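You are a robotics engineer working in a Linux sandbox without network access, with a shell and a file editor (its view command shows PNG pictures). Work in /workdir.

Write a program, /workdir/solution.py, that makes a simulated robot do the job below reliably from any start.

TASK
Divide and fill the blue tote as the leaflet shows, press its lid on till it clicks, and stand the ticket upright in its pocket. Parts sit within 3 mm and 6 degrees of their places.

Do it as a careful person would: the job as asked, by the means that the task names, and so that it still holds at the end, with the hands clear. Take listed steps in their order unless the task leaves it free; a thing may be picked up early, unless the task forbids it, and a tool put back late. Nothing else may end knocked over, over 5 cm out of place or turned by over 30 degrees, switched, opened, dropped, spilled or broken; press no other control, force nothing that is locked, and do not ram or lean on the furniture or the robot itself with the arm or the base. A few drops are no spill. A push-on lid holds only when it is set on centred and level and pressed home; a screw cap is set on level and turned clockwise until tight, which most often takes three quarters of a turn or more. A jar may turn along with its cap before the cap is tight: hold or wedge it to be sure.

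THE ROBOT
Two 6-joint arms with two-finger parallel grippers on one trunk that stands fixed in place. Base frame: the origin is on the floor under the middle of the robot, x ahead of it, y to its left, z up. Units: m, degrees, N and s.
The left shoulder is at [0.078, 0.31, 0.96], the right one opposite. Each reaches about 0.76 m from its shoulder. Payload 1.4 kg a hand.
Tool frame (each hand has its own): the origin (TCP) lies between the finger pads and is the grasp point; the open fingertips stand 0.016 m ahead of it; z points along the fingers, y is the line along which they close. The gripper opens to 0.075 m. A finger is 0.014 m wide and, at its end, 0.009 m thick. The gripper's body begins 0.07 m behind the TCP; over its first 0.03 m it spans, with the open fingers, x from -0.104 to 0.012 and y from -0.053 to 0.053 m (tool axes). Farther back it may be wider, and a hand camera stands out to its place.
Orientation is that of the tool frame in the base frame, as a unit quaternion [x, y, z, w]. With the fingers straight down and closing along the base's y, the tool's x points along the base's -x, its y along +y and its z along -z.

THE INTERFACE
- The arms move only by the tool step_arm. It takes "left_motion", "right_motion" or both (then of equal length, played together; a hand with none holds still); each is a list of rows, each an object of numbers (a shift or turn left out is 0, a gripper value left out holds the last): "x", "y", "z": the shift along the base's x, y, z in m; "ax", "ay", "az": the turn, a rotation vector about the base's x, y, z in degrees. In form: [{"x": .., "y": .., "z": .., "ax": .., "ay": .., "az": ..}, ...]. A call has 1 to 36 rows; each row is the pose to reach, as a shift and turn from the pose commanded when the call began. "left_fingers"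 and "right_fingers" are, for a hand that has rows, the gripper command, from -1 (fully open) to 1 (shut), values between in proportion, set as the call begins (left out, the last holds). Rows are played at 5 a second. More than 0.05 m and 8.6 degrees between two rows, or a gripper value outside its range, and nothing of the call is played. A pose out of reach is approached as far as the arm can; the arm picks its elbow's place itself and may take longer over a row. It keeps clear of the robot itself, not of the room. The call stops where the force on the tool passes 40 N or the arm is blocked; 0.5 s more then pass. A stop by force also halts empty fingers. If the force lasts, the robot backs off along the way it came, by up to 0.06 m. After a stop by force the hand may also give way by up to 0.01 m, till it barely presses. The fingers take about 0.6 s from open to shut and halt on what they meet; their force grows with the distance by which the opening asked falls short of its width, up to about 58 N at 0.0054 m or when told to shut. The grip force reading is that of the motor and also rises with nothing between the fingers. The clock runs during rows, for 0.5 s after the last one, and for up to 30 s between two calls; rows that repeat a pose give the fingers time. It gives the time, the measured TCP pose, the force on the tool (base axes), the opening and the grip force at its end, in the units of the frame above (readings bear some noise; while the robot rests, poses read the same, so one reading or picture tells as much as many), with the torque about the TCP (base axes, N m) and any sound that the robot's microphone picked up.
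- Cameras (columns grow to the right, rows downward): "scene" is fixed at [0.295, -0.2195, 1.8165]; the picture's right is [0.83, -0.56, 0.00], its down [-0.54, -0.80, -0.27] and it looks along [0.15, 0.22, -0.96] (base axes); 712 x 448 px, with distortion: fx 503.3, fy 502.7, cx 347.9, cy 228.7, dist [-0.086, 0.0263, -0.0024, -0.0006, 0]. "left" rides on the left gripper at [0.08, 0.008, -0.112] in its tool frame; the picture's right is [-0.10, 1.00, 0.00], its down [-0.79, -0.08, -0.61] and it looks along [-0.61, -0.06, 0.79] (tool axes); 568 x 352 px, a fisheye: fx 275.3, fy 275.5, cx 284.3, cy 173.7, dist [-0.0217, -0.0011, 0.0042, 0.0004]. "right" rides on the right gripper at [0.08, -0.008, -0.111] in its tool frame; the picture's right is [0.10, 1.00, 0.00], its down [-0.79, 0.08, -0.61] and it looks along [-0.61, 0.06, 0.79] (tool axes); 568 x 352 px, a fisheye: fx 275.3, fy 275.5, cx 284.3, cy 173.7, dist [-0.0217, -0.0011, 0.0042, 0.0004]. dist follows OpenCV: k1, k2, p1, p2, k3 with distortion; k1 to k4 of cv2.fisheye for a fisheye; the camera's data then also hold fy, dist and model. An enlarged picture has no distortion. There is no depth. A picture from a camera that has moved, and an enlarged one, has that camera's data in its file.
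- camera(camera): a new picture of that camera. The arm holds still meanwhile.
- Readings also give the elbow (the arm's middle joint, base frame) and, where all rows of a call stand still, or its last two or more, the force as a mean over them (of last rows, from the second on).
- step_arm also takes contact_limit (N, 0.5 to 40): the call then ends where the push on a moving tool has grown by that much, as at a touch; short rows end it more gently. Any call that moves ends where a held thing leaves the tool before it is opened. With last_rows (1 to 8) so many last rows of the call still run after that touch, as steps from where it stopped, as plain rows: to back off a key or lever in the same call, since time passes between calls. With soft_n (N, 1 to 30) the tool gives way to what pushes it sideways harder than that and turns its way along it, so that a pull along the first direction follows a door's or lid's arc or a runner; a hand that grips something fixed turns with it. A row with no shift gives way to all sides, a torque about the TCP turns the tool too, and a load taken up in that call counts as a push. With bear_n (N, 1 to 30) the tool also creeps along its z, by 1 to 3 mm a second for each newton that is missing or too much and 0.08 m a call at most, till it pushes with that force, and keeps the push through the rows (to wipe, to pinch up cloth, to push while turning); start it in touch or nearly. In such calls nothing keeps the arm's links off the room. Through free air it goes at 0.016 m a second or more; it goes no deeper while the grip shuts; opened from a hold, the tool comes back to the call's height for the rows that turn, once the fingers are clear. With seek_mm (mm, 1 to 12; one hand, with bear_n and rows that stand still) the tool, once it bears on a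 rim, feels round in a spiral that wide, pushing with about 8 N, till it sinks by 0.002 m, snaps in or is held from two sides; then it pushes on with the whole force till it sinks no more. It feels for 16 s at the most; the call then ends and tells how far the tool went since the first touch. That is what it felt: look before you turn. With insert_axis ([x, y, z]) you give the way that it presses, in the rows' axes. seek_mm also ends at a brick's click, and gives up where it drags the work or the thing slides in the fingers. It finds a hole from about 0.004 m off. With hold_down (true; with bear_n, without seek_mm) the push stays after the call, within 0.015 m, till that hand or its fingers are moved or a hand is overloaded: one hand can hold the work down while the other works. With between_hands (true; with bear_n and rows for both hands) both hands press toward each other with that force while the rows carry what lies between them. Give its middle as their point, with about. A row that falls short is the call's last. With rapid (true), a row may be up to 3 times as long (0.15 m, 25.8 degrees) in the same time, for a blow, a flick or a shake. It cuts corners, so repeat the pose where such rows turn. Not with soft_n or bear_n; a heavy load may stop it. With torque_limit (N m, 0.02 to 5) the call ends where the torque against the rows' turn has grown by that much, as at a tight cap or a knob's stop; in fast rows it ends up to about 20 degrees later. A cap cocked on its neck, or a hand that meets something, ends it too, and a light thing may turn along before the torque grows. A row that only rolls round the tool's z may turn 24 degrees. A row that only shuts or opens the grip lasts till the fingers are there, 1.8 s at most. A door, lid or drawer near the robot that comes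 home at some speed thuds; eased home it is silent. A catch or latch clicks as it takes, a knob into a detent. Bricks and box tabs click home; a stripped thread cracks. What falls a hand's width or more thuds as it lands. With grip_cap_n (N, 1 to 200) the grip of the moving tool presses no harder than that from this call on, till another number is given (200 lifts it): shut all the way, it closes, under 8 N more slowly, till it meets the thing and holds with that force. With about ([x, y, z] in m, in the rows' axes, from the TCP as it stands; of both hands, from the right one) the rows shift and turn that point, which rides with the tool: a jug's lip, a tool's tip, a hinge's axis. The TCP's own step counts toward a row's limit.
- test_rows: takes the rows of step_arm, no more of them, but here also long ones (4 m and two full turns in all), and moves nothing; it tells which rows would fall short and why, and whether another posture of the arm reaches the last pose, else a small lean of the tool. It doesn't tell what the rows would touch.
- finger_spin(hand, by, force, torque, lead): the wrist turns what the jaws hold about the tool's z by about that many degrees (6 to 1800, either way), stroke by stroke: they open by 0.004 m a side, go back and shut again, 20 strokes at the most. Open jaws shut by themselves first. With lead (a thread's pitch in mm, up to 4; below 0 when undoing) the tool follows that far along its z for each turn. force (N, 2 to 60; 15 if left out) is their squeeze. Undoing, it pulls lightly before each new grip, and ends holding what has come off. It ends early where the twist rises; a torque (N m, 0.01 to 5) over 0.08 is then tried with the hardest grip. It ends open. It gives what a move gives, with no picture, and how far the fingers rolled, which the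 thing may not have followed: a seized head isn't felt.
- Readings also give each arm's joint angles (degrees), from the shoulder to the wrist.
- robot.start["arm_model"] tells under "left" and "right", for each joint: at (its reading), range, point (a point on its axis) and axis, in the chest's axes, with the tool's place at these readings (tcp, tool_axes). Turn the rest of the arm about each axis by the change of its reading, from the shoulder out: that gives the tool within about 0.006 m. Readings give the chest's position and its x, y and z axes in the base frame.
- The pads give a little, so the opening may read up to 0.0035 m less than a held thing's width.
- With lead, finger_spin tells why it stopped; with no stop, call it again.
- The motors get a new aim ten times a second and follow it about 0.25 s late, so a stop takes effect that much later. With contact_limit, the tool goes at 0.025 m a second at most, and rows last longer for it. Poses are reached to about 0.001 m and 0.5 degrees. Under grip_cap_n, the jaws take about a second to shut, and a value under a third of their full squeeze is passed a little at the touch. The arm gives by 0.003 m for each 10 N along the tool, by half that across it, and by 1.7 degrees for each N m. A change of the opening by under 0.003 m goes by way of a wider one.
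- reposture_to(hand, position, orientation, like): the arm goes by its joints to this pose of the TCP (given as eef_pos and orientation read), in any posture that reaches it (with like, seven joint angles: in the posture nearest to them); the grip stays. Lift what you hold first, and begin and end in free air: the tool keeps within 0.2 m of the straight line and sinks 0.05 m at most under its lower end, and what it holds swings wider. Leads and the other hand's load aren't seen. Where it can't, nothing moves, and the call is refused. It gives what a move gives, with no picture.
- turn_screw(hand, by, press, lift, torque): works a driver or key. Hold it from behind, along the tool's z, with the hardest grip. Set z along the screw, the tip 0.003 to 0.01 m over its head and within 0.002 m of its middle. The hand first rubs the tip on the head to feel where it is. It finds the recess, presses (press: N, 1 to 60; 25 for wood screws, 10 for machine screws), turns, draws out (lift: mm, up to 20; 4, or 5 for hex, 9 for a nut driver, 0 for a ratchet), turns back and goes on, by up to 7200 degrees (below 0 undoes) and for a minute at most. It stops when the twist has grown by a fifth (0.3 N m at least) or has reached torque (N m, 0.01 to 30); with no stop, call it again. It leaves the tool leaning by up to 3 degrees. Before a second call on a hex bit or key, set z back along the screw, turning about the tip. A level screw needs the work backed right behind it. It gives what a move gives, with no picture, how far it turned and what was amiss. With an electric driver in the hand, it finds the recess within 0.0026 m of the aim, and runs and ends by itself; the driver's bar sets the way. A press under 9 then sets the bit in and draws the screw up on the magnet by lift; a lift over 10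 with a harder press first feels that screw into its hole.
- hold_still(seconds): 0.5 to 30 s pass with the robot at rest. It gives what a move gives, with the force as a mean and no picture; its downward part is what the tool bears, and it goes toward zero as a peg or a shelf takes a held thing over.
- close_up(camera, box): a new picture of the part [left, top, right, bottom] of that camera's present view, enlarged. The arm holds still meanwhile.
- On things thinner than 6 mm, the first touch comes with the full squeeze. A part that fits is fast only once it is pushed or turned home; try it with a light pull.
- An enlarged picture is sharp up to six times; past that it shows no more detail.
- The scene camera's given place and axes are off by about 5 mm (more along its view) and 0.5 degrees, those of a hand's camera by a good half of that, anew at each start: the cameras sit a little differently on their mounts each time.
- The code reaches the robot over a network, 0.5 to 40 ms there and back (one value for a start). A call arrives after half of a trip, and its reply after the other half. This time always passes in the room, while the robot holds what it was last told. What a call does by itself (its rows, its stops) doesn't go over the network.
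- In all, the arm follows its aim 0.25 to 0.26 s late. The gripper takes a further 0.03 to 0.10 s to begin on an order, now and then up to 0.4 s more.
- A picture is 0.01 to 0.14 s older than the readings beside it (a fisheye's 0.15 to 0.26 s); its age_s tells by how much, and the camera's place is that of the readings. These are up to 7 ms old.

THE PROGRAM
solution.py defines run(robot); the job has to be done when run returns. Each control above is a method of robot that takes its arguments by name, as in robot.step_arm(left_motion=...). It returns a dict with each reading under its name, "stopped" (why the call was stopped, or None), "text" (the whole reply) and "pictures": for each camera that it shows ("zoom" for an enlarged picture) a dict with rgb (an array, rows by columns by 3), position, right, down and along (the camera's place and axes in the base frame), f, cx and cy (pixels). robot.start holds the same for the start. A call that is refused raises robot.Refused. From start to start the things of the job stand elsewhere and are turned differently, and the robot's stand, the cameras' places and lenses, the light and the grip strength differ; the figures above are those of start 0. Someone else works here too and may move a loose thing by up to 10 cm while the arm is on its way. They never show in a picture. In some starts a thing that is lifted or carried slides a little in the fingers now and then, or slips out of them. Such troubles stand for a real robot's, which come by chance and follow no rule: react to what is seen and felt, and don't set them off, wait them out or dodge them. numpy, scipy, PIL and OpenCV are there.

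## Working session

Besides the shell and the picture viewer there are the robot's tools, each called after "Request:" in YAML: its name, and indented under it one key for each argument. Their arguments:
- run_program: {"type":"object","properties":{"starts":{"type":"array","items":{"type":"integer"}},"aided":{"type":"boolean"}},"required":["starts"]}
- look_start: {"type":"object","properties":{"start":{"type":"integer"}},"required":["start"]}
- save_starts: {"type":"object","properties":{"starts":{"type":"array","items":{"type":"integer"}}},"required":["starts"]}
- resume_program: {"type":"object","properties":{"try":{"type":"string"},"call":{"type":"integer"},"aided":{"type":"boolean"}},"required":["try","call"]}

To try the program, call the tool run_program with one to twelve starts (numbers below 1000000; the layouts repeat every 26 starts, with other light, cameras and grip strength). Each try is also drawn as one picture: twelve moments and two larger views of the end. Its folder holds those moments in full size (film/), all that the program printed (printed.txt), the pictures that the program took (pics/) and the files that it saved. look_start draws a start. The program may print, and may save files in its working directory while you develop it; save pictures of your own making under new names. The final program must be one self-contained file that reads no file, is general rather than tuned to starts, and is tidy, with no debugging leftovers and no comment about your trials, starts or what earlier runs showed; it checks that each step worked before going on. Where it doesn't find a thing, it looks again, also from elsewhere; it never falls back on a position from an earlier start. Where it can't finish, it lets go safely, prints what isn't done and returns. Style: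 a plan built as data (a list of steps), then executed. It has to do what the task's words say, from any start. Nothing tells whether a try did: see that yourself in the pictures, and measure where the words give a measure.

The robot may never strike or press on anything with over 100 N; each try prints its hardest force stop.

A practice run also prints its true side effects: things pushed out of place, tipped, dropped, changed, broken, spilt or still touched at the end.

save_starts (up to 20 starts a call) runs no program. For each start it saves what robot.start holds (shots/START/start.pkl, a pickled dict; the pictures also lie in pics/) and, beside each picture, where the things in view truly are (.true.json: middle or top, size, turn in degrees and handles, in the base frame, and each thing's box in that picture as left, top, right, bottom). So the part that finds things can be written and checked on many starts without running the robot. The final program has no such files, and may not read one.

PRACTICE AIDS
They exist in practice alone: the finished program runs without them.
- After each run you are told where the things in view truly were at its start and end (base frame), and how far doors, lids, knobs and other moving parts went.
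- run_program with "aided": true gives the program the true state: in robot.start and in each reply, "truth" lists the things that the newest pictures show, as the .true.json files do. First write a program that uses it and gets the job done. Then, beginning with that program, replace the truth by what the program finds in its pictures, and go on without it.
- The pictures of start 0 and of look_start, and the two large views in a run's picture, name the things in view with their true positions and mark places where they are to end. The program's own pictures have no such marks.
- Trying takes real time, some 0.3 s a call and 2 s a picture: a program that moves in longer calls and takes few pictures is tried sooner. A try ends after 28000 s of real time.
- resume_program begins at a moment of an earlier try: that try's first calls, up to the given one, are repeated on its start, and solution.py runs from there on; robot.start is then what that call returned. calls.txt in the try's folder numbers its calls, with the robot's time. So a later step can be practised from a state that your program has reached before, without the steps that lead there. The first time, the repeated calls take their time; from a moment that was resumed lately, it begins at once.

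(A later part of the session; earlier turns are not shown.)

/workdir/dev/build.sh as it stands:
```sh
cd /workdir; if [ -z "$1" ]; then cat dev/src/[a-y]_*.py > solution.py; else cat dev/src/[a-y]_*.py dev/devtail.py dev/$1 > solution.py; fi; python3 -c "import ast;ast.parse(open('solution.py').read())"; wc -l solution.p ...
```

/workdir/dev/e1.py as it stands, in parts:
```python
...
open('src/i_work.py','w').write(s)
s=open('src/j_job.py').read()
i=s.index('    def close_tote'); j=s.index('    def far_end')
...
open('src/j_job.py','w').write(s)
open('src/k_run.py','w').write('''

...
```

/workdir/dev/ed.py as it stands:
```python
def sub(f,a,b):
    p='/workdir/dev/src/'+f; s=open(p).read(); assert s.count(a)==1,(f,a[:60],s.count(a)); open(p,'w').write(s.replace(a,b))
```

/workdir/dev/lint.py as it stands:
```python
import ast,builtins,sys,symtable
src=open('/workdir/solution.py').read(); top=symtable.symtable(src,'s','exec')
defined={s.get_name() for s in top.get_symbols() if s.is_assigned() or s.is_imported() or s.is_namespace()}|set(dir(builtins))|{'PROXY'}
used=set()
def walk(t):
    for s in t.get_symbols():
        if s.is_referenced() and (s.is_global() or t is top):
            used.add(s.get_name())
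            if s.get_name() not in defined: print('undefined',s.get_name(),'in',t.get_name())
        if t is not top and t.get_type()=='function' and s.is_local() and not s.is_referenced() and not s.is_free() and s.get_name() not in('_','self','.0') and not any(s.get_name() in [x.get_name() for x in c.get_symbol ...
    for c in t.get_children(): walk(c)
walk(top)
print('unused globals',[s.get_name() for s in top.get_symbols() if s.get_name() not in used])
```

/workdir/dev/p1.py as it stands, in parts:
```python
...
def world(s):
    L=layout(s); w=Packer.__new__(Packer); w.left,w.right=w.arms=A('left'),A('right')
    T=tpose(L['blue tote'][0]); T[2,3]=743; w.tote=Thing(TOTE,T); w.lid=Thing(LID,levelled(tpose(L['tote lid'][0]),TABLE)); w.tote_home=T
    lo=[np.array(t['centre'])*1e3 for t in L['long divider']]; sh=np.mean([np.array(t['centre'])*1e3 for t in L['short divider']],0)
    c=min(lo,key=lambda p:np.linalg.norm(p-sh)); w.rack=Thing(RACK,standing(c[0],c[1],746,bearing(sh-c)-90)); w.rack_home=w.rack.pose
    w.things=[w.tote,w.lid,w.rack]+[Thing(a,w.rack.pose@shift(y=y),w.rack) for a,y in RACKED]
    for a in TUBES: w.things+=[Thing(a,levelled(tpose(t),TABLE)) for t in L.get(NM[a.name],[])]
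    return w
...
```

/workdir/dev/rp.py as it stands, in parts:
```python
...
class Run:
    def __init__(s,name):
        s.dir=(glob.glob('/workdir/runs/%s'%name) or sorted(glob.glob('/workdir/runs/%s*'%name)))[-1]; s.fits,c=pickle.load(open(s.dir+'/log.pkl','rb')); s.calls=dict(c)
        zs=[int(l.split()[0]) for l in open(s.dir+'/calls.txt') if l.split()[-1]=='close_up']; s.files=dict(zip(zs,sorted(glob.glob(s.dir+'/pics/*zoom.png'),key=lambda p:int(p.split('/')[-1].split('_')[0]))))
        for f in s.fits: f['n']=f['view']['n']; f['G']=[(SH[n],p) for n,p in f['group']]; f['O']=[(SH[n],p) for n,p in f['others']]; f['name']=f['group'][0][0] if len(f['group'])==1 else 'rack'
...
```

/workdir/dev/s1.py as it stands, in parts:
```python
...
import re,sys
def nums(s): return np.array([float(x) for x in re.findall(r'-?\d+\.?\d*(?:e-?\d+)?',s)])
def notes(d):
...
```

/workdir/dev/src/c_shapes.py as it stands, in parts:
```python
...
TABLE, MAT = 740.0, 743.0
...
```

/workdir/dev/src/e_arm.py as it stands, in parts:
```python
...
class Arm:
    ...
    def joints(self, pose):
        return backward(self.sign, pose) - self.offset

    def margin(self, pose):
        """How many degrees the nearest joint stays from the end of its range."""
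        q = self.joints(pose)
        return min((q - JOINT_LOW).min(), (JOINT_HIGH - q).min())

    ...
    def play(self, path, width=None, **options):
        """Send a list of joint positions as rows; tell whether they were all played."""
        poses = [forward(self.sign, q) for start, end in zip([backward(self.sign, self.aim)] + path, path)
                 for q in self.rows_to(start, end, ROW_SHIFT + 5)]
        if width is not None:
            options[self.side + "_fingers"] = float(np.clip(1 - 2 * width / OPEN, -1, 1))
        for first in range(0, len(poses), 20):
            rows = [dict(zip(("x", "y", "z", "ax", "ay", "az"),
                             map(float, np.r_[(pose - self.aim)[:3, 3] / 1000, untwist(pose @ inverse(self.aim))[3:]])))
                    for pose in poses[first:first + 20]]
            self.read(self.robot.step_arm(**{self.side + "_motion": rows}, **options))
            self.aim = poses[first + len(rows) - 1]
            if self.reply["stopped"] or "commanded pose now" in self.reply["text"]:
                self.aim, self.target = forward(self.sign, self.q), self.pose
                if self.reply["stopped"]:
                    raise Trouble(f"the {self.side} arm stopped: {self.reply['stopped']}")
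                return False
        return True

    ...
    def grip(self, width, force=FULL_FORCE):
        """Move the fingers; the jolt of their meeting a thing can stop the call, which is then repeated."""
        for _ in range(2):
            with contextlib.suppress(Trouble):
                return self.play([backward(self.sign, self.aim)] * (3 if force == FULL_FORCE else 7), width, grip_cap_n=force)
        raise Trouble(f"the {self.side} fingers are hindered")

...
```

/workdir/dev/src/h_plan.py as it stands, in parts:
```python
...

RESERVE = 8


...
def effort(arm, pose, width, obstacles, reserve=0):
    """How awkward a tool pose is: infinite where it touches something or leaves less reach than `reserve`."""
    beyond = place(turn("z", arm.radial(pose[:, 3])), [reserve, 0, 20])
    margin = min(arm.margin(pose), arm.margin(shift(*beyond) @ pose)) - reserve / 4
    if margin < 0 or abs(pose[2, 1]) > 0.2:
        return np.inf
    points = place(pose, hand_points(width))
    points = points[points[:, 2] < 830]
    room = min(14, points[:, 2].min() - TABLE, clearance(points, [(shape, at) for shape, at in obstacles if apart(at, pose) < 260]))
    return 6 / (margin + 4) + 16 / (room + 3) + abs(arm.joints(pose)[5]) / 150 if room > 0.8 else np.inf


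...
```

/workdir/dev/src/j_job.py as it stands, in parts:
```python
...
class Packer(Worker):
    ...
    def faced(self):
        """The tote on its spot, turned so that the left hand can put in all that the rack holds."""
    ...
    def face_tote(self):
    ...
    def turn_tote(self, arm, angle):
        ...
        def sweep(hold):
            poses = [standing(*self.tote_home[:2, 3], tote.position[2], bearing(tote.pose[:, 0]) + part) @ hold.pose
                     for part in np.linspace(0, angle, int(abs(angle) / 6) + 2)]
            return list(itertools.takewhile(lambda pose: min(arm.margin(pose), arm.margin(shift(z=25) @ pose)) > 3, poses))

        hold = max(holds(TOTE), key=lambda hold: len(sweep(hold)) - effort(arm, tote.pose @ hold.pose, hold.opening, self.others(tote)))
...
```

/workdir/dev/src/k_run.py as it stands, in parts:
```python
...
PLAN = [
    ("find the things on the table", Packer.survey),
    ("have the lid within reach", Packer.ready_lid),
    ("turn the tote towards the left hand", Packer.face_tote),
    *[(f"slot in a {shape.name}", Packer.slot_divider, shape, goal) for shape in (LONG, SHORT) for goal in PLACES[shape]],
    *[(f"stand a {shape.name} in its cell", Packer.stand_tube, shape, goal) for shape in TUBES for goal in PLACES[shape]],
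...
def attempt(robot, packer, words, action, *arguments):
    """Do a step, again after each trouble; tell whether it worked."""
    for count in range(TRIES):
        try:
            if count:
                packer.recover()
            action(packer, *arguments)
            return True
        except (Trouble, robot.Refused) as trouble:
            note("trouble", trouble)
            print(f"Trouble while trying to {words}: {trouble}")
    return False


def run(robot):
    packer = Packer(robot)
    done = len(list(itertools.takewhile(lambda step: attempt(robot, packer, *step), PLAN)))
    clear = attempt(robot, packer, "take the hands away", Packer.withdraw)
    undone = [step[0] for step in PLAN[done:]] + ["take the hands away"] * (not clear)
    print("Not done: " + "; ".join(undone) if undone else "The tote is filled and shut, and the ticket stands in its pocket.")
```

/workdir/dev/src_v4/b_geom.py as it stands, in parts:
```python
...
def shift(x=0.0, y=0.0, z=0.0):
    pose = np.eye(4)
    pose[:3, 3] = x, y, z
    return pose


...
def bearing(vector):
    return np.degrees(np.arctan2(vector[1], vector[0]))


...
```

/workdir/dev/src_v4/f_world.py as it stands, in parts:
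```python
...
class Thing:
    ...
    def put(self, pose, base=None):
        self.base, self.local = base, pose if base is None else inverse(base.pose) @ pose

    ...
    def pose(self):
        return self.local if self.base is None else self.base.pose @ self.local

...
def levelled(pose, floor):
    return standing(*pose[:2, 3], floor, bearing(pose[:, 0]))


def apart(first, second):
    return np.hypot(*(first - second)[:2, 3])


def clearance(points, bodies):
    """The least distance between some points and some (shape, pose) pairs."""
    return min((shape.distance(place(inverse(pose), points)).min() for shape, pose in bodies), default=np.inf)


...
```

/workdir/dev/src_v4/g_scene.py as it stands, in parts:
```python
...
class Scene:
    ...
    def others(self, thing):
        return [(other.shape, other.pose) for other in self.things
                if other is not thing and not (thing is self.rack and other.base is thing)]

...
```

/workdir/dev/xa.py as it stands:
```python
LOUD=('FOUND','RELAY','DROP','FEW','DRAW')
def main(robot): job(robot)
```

View /tmp/m.png

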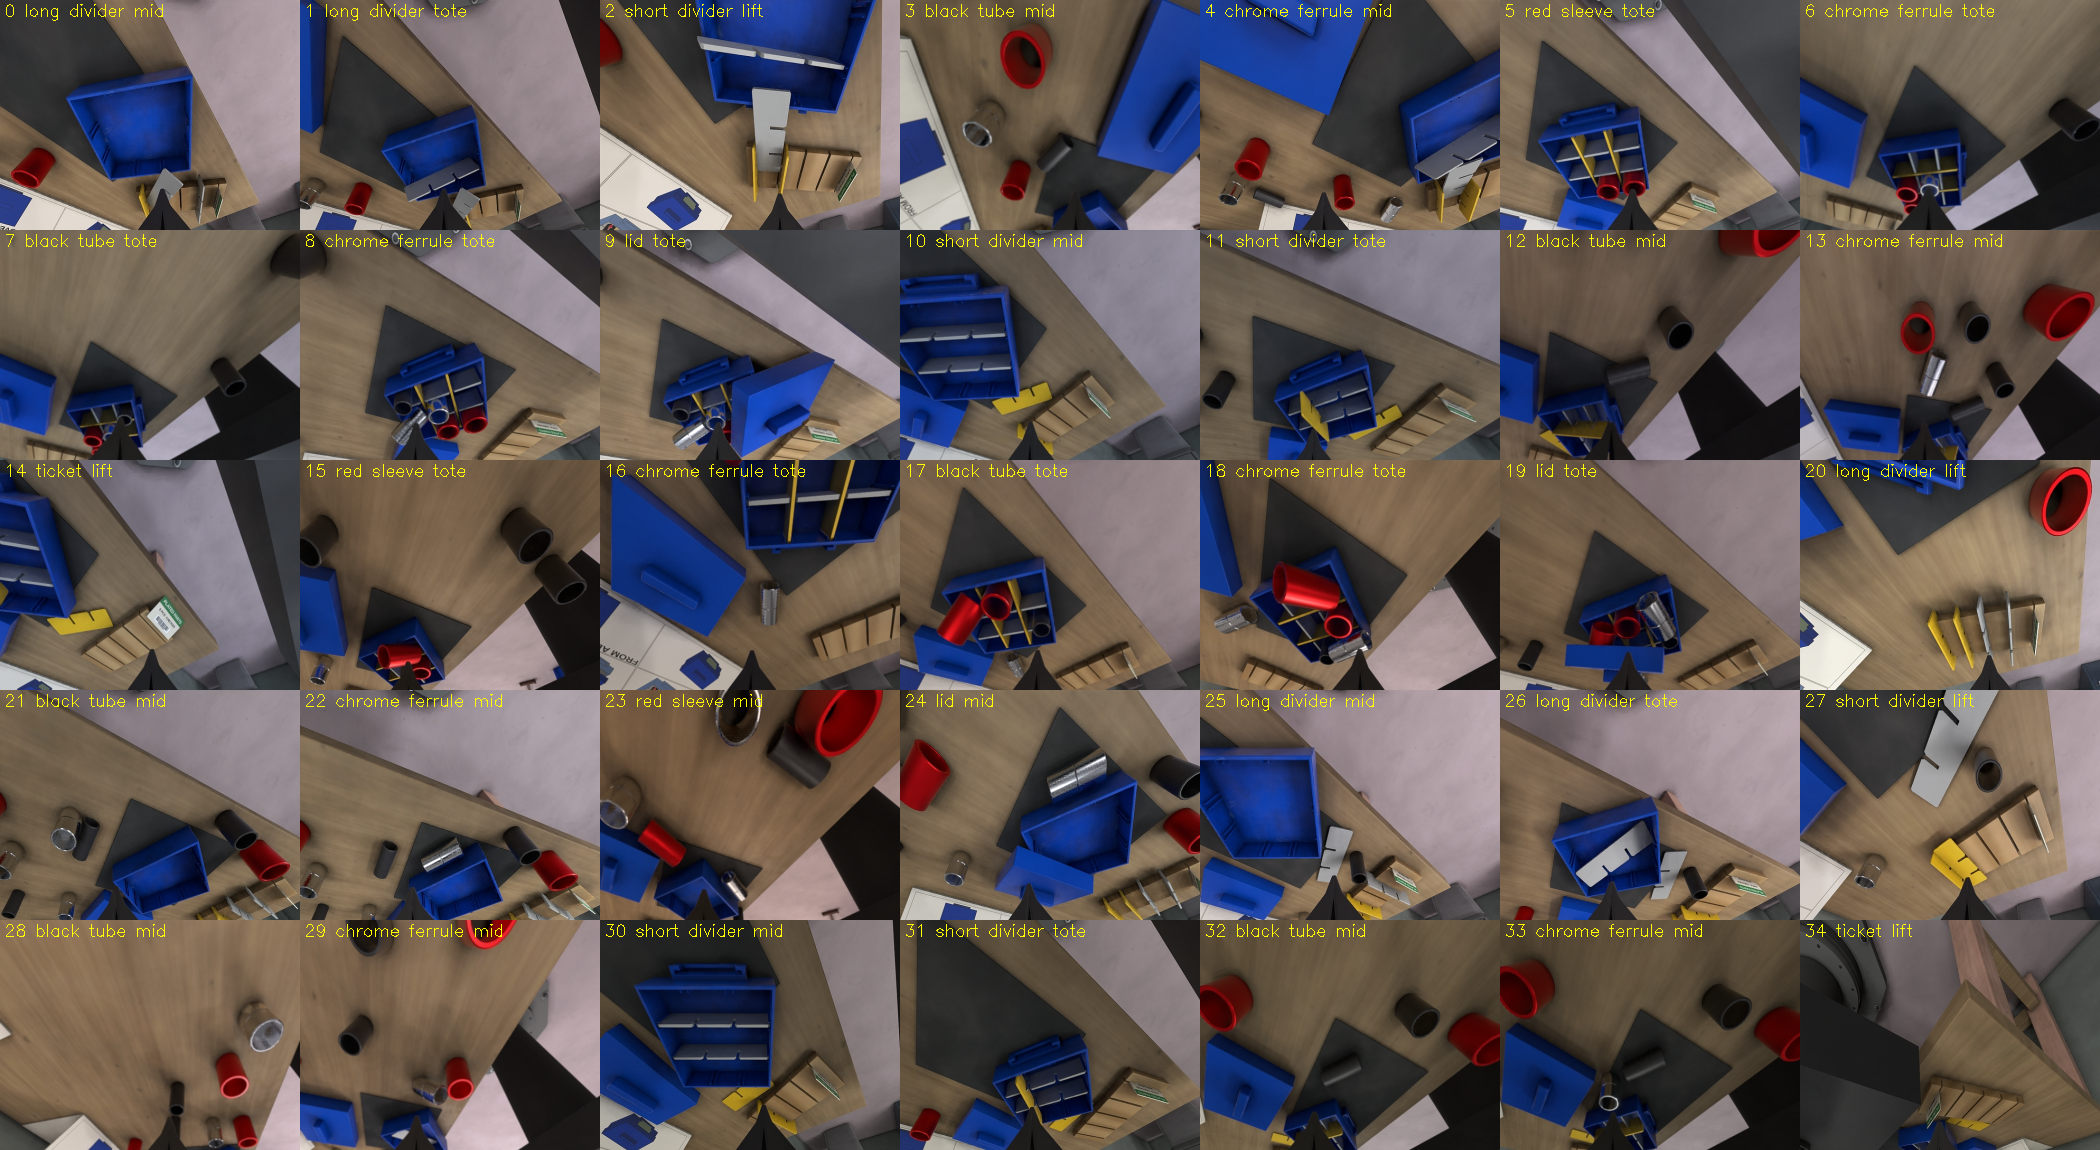

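```bash
cd /workdir/runs; ls; for d in 02[3-9]_* 030_*; do echo "== $d $(grep -c TAKE $d/notes.txt 2>/dev/null)"; grep -h -E "DROP|FOUND" $d/notes.txt 2>/dev/null | cut -c1-130; done
```

```text
003_start0
004_start18
005_start18
006_start18
006_start2
007_start14
008_start14
009_start14
010_start2
011_start14
011_start18
012_start13
012_start23
013_start0
013_start1
013_start10
013_start13
013_start23
013_start5
014_start2
015_start2
016_start2
017_start2
018_start3
018_start7
019_start14
019_start3
020_start0
020_start14
021_start12
021_start14
022_start12
022_start14
023_start14
023_start3
024_start14
024_start3
024_start7
025_start14
025_start3
026_start14
026_start3
027_start26
027_start29
027_start36
027_start48
028_start36
029_start52
029_start55
029_start61
029_start62
029_start74
029_start75
030_start29
030_start52
030_start55
030_start61
030_start62
030_start74
031_start1
031_start11
031_start13
031_start2
031_start4
031_start5
031_start6
031_start8
== 023_start14 2
== 023_start3 1
== 024_start14 0
== 024_start3 0
== 024_start7 0
== 025_start14 2
== 025_start3 2
== 026_start14 2
== 026_start3 2
== 027_start26 23
== 027_start29 13
#135 DROP red sleeve [ 551.8 -313.3  819.3] [372.7 -79.7  73.9]
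#137 FOUND red sleeve [42.  -6.6  2.9  3.   1.6  0.2]
#151 FOUND red sleeve [-0.6 -0.2  3.6  3.7  1.4 -0. ]
#155 FOUND red sleeve [ 4.1 -0.1 -3.8  3.  -0.5 -0. ]
#159 FOUND red sleeve [-1.9  0.7  0.7  3.3  0.8  0. ]
#214 FOUND red sleeve [ 2.6 -1.1 -3.7  2.9 -0.7 -0. ]
#218 FOUND red sleeve [-3.5  0.7  3.5  3.6  1.7  0. ]
#240 FOUND red sleeve [-44.2 181.9  17.   -1.6  -0.6  -0.1]
#244 FOUND red sleeve [-132.8  194.6    4.2    0.2    0.    -0. ]
#248 FOUND red sleeve [0.7 2.8 2.9 1.4 0.9 0. ]
#252 FOUND red sleeve [ 0.4 -0.2  4.1  1.6  0.4 -0. ]
#256 FOUND red sleeve [ 0.4  0.3  4.   1.6  0.2 -0. ]
#260 FOUND red sleeve [ 0.7 -0.2  3.9  1.4  0.2 -0. ]
#264 FOUND red sleeve [-0.9  0.4  3.5  1.5 -0.  -0. ]
#268 FOUND red sleeve [-0.   1.2  3.4  1.6  0.4  0. ]
== 027_start36 6
#107 FOUND rack [ 0.3  4.   9.5  3.   0.6 -0.1]
#121 FOUND rack [  5.  -21.7  -3.4  -1.2  -0.    0.4]
#126 FOUND rack [ 1.9  0.5  1.5  0.9  0.  -0.4]
== 027_start48 6
#68 FOUND rack [ 0.5  0.7  3.1  5.7 -0.1  0.1]
#76 FOUND rack [0.1 1.1 3.6 6.3 0.1 0.1]
#82 FOUND rack [ 0.5 -0.9 -0.1  3.3  0.3 -0.1]
#88 FOUND rack [-0.7  0.4  0.   3.6  0.4  0.2]
#94 FOUND rack [ 0.3  0.8  0.5  3.7  0.4 -0.2]
#107 FOUND rack [-0.1  1.1  3.7  8.3 -0.5 -0. ]
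#113 FOUND rack [ 0.6  0.2 -0.2  5.7  0.1 -0. ]
#124 FOUND rack [-1.2 -0.5 -4.1  2.5  0.2  0.1]
#134 FOUND rack [ 0.2 -0.8 -4.3  2.3  0.1 -0.1]
#149 FOUND rack [ 0.2  0.6 -0.   4.9  0.1  0.1]
#165 FOUND rack [ 1.1  0.5 -1.8  3.  -1.   0. ]
#186 FOUND rack [-1.9 -1.8  0.1 -1.9  0.3 -0.1]
#196 FOUND rack [ 0.6  0.  -0.  -1.8  0.2  0. ]
#203 FOUND rack [ 0.1  1.6  3.7  8.2 -0.4 -0.1]
#209 FOUND rack [ 0.9 -1.4  0.   3.7  0.1 -0. ]
== 028_start36 0
== 029_start52 11
#39 FOUND tote [480.5 -18.8 742.9] [ 27.  -13.4  -0.4] 0 [(0.99, 529), (0.99, 529)]
#231 DROP red sleeve [405.1 119.5 823. ] [-127.4   41.5   80.6]
== 029_start55 19
== 029_start61 11
#305 DROP chrome ferrule [486.1  16.1 860. ] [-131.   126.2  115.1]
#326 FOUND chrome ferrule [ 711.6 -348.9  755. ] [ 225.4 -365.1   15. ] 90 [(0.75, 168)]
== 029_start62 0
== 029_start74 18
== 029_start75 3
#121 DROP short divider [500.2 183.5 823.3] [-22.9  -4.9  79.8]
#124 FOUND short divider [498.4 179.5 740. ] [-1.7 -4.   0. ] 0 [(0.84, 146)]
== 030_start29 17
#128 DROP red sleeve [ 550.6 -309.5  820.3] [375.4 -86.3  75.3]
#130 FOUND red sleeve [ 551.2 -310.8  740. ] [ 0.6 -1.3  0. ] 0 [(0.79, 166)]
#163 DROP red sleeve [ 423.  -200.4  822.4] [ 212.8 -119.9   81.8]
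#165 FOUND red sleeve [ 419.9 -190.7  758. ] [-3.   9.7 18. ] 90 [(0.83, 167)]
== 030_start52 13
== 030_start55 10
#158 FOUND red sleeve [ 356.3 -149.4  740. ] [-75.4  53.2   0. ] 0 [(0.76, 165)]
== 030_start61 16
== 030_start62 3
== 030_start74 3
```

```bash
cd /workdir/dev; python3 - <<'E'
from rp import *
import collections,re
C=collections.Counter()
for d in sorted(glob.glob('/workdir/runs/03[01]_*'))+sorted(glob.glob('/workdir/runs/029_*')):
    f,c=pickle.load(open(d+'/log.pkl','rb'))
    for n,r in c:
        t=r['text']
        for l in t.split('\n'):
            if not re.match(r'(time|left_|right_|chest|truth)',l):
                C[re.sub(r'-?\d+\.?\d*','N',l)[:330]]+=1
for k,v in C.most_common(40): print(v,k)
E
```

```text
2709 left joints allow a turn about the tool's z of: [N, N]
1337 right joints allow a turn about the tool's z of: [N, N]
26 stops so far: N, the hardest at N N
4 heard: snap
4 heard: thud
4 stopped in row N (left hand): the held thing left the tool; the commanded pose is now the measured one
3 stopped in row N (right hand): the held thing left the tool; the commanded pose is now the measured one
2 left hand out of reach, approached as far as the arm can: row N (row N: the arm would meet the robot's body; short by N m and N degrees)
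1 stopped in row N (left hand): the force on the tool passed its limit at N N (the readings are from after the stop); the commanded pose is now the measured one
```

```bash
cd /workdir/dev; cp -r src src_v5; python3 - <<'E'
from ed import sub
sub('e_arm.py','''or "commanded pose now" in self.reply["text"]:''','''or any(words in self.reply["text"] for words in ("commanded pose now", "out of reach")):''')
sub('h_plan.py','''RESERVE = 8
''','''RESERVE, TRUNK_RADIUS = 8, 182
''')
sub('h_plan.py','''    points = points[points[:, 2] < 830]
    room = min(14, points[:, 2].min() - TABLE, clearance(points, [(shape, at) for shape, at in obstacles if apart(at, pose) < 260]))
''','''    room = min(14, points[:, 2].min() - TABLE, np.hypot(*points[points[:, 2] < 930, :2].T).min() - TRUNK_RADIUS,
               clearance(points[points[:, 2] < 830], [(shape, at) for shape, at in obstacles if apart(at, pose) < 260]))
''')
sub('j_job.py','''            return list(itertools.takewhile(lambda pose: min(arm.margin(pose), arm.margin(shift(z=25) @ pose)) > 3, poses))
''','''            return list(itertools.takewhile(lambda pose: effort(arm, pose, hold.opening, [], 12) < np.inf, poses))
''')
sub('k_run.py','''        except (Trouble, robot.Refused) as trouble:''','''        except (Trouble, robot.Refused, ValueError, cv2.error) as trouble:''')
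sub('k_run.py','''    undone = [step[0] for step in PLAN[done:]] + ["take the hands away"] * (not clear)''','''    undone = list(dict.fromkeys(step[0] for step in PLAN[done:])) + ["take the hands away"] * (not clear)''')
E
cat p3.py; cat core.py
```

```text
from p1 import *
import time
rng=None
class A2(A):
    def lift(s,h): pass
    def drag(s,pose): s.q=s.joints(shift(*rng.normal(0,2,2))@pose)
class Sim(Packer):
    def fetch(s,grip):
        t=grip.thing; t.put(t.pose@grip.start,t.base); grip.arm.q=grip.arm.joints(t.pose@grip.hold.pose); grip.arm.target=grip.arm.pose; t.put(t.pose,grip.arm); s.grip=grip
    def set_down(s,spot): t=s.grip.thing; t.put(spot@standing(*rng.normal(0,4,2),0,rng.normal(0,2))); s.grip=None
    def turn_tote(s,arm,angle): s.tote.put(standing(*s.tote_home[:2,3]+rng.normal(0,5,2),743,bearing(s.tote.pose[:,0])+angle+rng.normal(0,4)))
    def put(s,shape,goal):
        arm,t,goal=s.take(shape,goal); t.put(s.tote.pose@goal,s.tote); t.in_place=True; s.cost=s.grip.cost; s.grip=None
def disturb(w,shape):
    ts=[t for t in w.things if t.shape is shape and t.base is None]
    t=ts[rng.integers(len(ts))]
    for _ in range(50):
        a=rng.uniform(0,6.28); p=shift(*rng.uniform(40,100)*np.array([np.cos(a),np.sin(a)]))@t.pose
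        if clearance(place(p,t.shape.top_edge()[0]*[1,1,.2]),w.others(t))>20 and apart(p,w.tote.pose)>110 and w.tote_home[0,3]-90<p[0,3]<xmax and min(np.hypot(*(p[:2,3]-arm_base(k)[:2])) for k in (1,-1))<700: t.put(p); return t
if __name__=='__main__':
  for seed in eval(sys.argv[1]):
    rng=np.random.default_rng(seed); w=world(seed); w.__class__=Sim; log=[]
    core.note=lambda *a: log.append('%s:%s'%(a[0],a[1] if a[0]=='RELAY' or len(a)>2 else '')) if a[0] in('RELAY','DRAW') and len(a)>2 else None
    for a in w.arms: a.__class__=A2; a.offset=rng.normal(0,1.2,6)
    xmax=max(t.position[0] for t in w.things)+10
    t0=time.time(); costs=[]; hit=rng.integers(4,14)
    try:
        w.ready_lid(); w.face_tote()
        for i,step in enumerate(PLAN[3:16]+[(0,0,LID,LID_PLACE)]):
            if i==hit and seed>=26: t=disturb(w,step[2]); log.append('moved:%s'%(t and (t.name,np.round(t.position[:2]))if t else None,))
            w.put(*step[2:]); costs.append(w.cost)
        w.tote.shape=CLOSED; w.things=[t for t in w.things if t.base is not w.tote]
        w.put(TICKET,cornered(w.far_end(w.tote.pose),28,20)); costs.append(w.cost); r='ok'
    except Trouble as e: r='FAIL %s step %d'%(e,len(costs))
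    print(seed,r,'max %.1f@%d'%(max(costs or [0]),np.argmax(costs or [0])),log,'%ds'%(time.time()-t0),flush=True)
import glob,pickle,sys
for f in sorted(glob.glob('/workdir/dev/src/[a-y]_*.py')): exec(compile(open(f).read(),f,'exec'))
np.set_printoptions(suppress=True,linewidth=200,precision=2)
```

```bash
cd /workdir/dev; python3 - <<'E'
from ed import sub
sub('h_plan.py','''np.hypot(*points[points[:, 2] < 930, :2].T).min() - TRUNK_RADIUS''','''np.hypot(*points[points[:, 2] < 930, :2].T).min(initial=999) - TRUNK_RADIUS''')
sub('f_world.py','''points)).min() for shape''','''points)).min(initial=np.inf) for shape''')
E
cat p1.py; cat > p6.py <<'E'
from p1 import *
class A3(A):
    def lift(s,h): pass
    def move(s,p,**k): s.q=s.joints(p); s.target=p
    def play(s,path,**k): s.q=path[-1]
class Sim(Packer):
    def fetch(s,grip):
        t=grip.thing; grip.arm.q=grip.arm.joints(t.pose@grip.hold.pose); s.log.append('e%.1f'%effort(grip.arm,t.pose@grip.hold.pose,24,s.others(t))); t.put(t.pose,grip.arm); s.grip=grip
    def release(s,g): t=s.tote; t.put(levelled(t.pose,743)); s.log.append(round(bearing(t.pose[:,0])))
    def view(s,*a): pass
    def refit(s,*a): return True
core.note=lambda *a:None
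for seed in range(26):
    w=world(seed); w.__class__=Sim; w.log=[]
    for a in w.arms: a.__class__=A3
    g=w.faced(); y0=bearing(w.tote.pose[:,0])
    try: w.face_tote(); r='ok'
    except Exception as e: r=repr(e)
    print(seed,w.tote_home[:2,3],round(y0),round(bearing(g[:,0])),w.log,r,flush=True)
E
timeout 550 python3 p6.py
```

```text
from rp import *
import core, sys
def note(*a): pass
core.note=note
class A(Arm):
    def __init__(s,side): s.side=side; s.sign=1 if side=='left' else -1; s.offset=np.zeros(6); s.mount=MOUNT[side]
def world(s):
    L=layout(s); w=Packer.__new__(Packer); w.left,w.right=w.arms=A('left'),A('right')
    T=tpose(L['blue tote'][0]); T[2,3]=743; w.tote=Thing(TOTE,T); w.lid=Thing(LID,levelled(tpose(L['tote lid'][0]),TABLE)); w.tote_home=T
    lo=[np.array(t['centre'])*1e3 for t in L['long divider']]; sh=np.mean([np.array(t['centre'])*1e3 for t in L['short divider']],0)
    c=min(lo,key=lambda p:np.linalg.norm(p-sh)); w.rack=Thing(RACK,standing(c[0],c[1],746,bearing(sh-c)-90)); w.rack_home=w.rack.pose
    w.things=[w.tote,w.lid,w.rack]+[Thing(a,w.rack.pose@shift(y=y),w.rack) for a,y in RACKED]
    for a in TUBES: w.things+=[Thing(a,levelled(tpose(t),TABLE)) for t in L.get(NM[a.name],[])]
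    return w
if __name__=='__main__':
  for s in range(26):
    w=world(s); arm=w.left; out=[]
    def cost(pose,part): return min(h.cost+effort(arm,pose@part.local@h.pose,h.opening,[]) for h in holds(part.shape))
    P=[p for p in w.things if p.base is w.rack]; P.sort(key=lambda p:p.local[1,3])
    print(s,np.round([cost(w.rack.pose,p) for p in P],1),end=' ')
    if max(cost(w.rack.pose,p) for p in P[1:])>3:
        print([(way,sense*angle,round(max(cost(pose,p) for p in P[2:]),1),round(clearance(place(pose,RACK.top_edge()[0]),w.others(w.rack)))) for way,angle in DRAWS for sense in (-1,1) for pose in [w.rack_home@shift(y=-way)@turn('z',sense*angle)]],end='')
    print()
0 [450.48   4.29] 16 -52 ['e1.4', -52] ok
1 [347.57 194.47] -6 145 ['e1.5', 145] ok
2 [372.29  68.49] -3 -52 ['e1.2', -52] ok
3 [385.5   43.81] -92 -53 ['e1.3', -53] ok
4 [425.61 148.69] 127 143 ['e1.2', 143] ok
5 [432.5 140. ] -90 142 ['e1.2', 142] ok
6 [382.5   70.81] 92 130 ['e1.2', 130] ok
7 [311.76  47.75] -60 120 ['e1.8', 120] ok
8 [336.1  179.06] -68 -39 ['e1.4', -39] ok
9 [428.19 182.67] 61 147 ['e1.1', 147] ok
10 [482.5  90. ] -90 -41 ['e1.3', -41] ok
11 [326.45 146.77] -82 135 ['e1.3', 135] ok
12 [361.52 110.71] -164 133 ['e1.3', 133] ok
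13 [301.57  -7.53] -6 113 ['e1.4', 101] ok
14 [366.5  -6.9] 89 120 ['e1.3', 120] ok
15 [336.95  20.4 ] 11 120 ['e1.2', 120] ok
16 [361.24  78.75] 60 129 ['e1.1', 129] ok
17 [404.71  37.51] 177 -52 ['e1.4', -52] ok
18 [387.5  128.19] -88 137 ['e1.2', 137] ok
19 [371.29 -30.83] 121 -62 ['e1.9', -127, 'e1.2', -62] ok
20 [355.06 121.59] 116 134 ['e1.2', 134] ok
21 [444.23 135.7 ] -72 -38 ['e1.3', -38] ok
22 [481.83 172.88] 70 -32 ['e1.2', -32] ok
23 [492.49 177.71] -93 -31 ['e1.2', -31] ok
24 [389.21 199.2 ] 19 -32 ['e1.3', -32] ok
25 [435.64 113.24] 77 -41 ['e1.1', -41] ok
```

```bash
cd /workdir/dev; sh build.sh xa.py; python3 lint.py | grep -v "unused local"
```

```text
1524 solution.py
unused globals ['save', 'restore']
```

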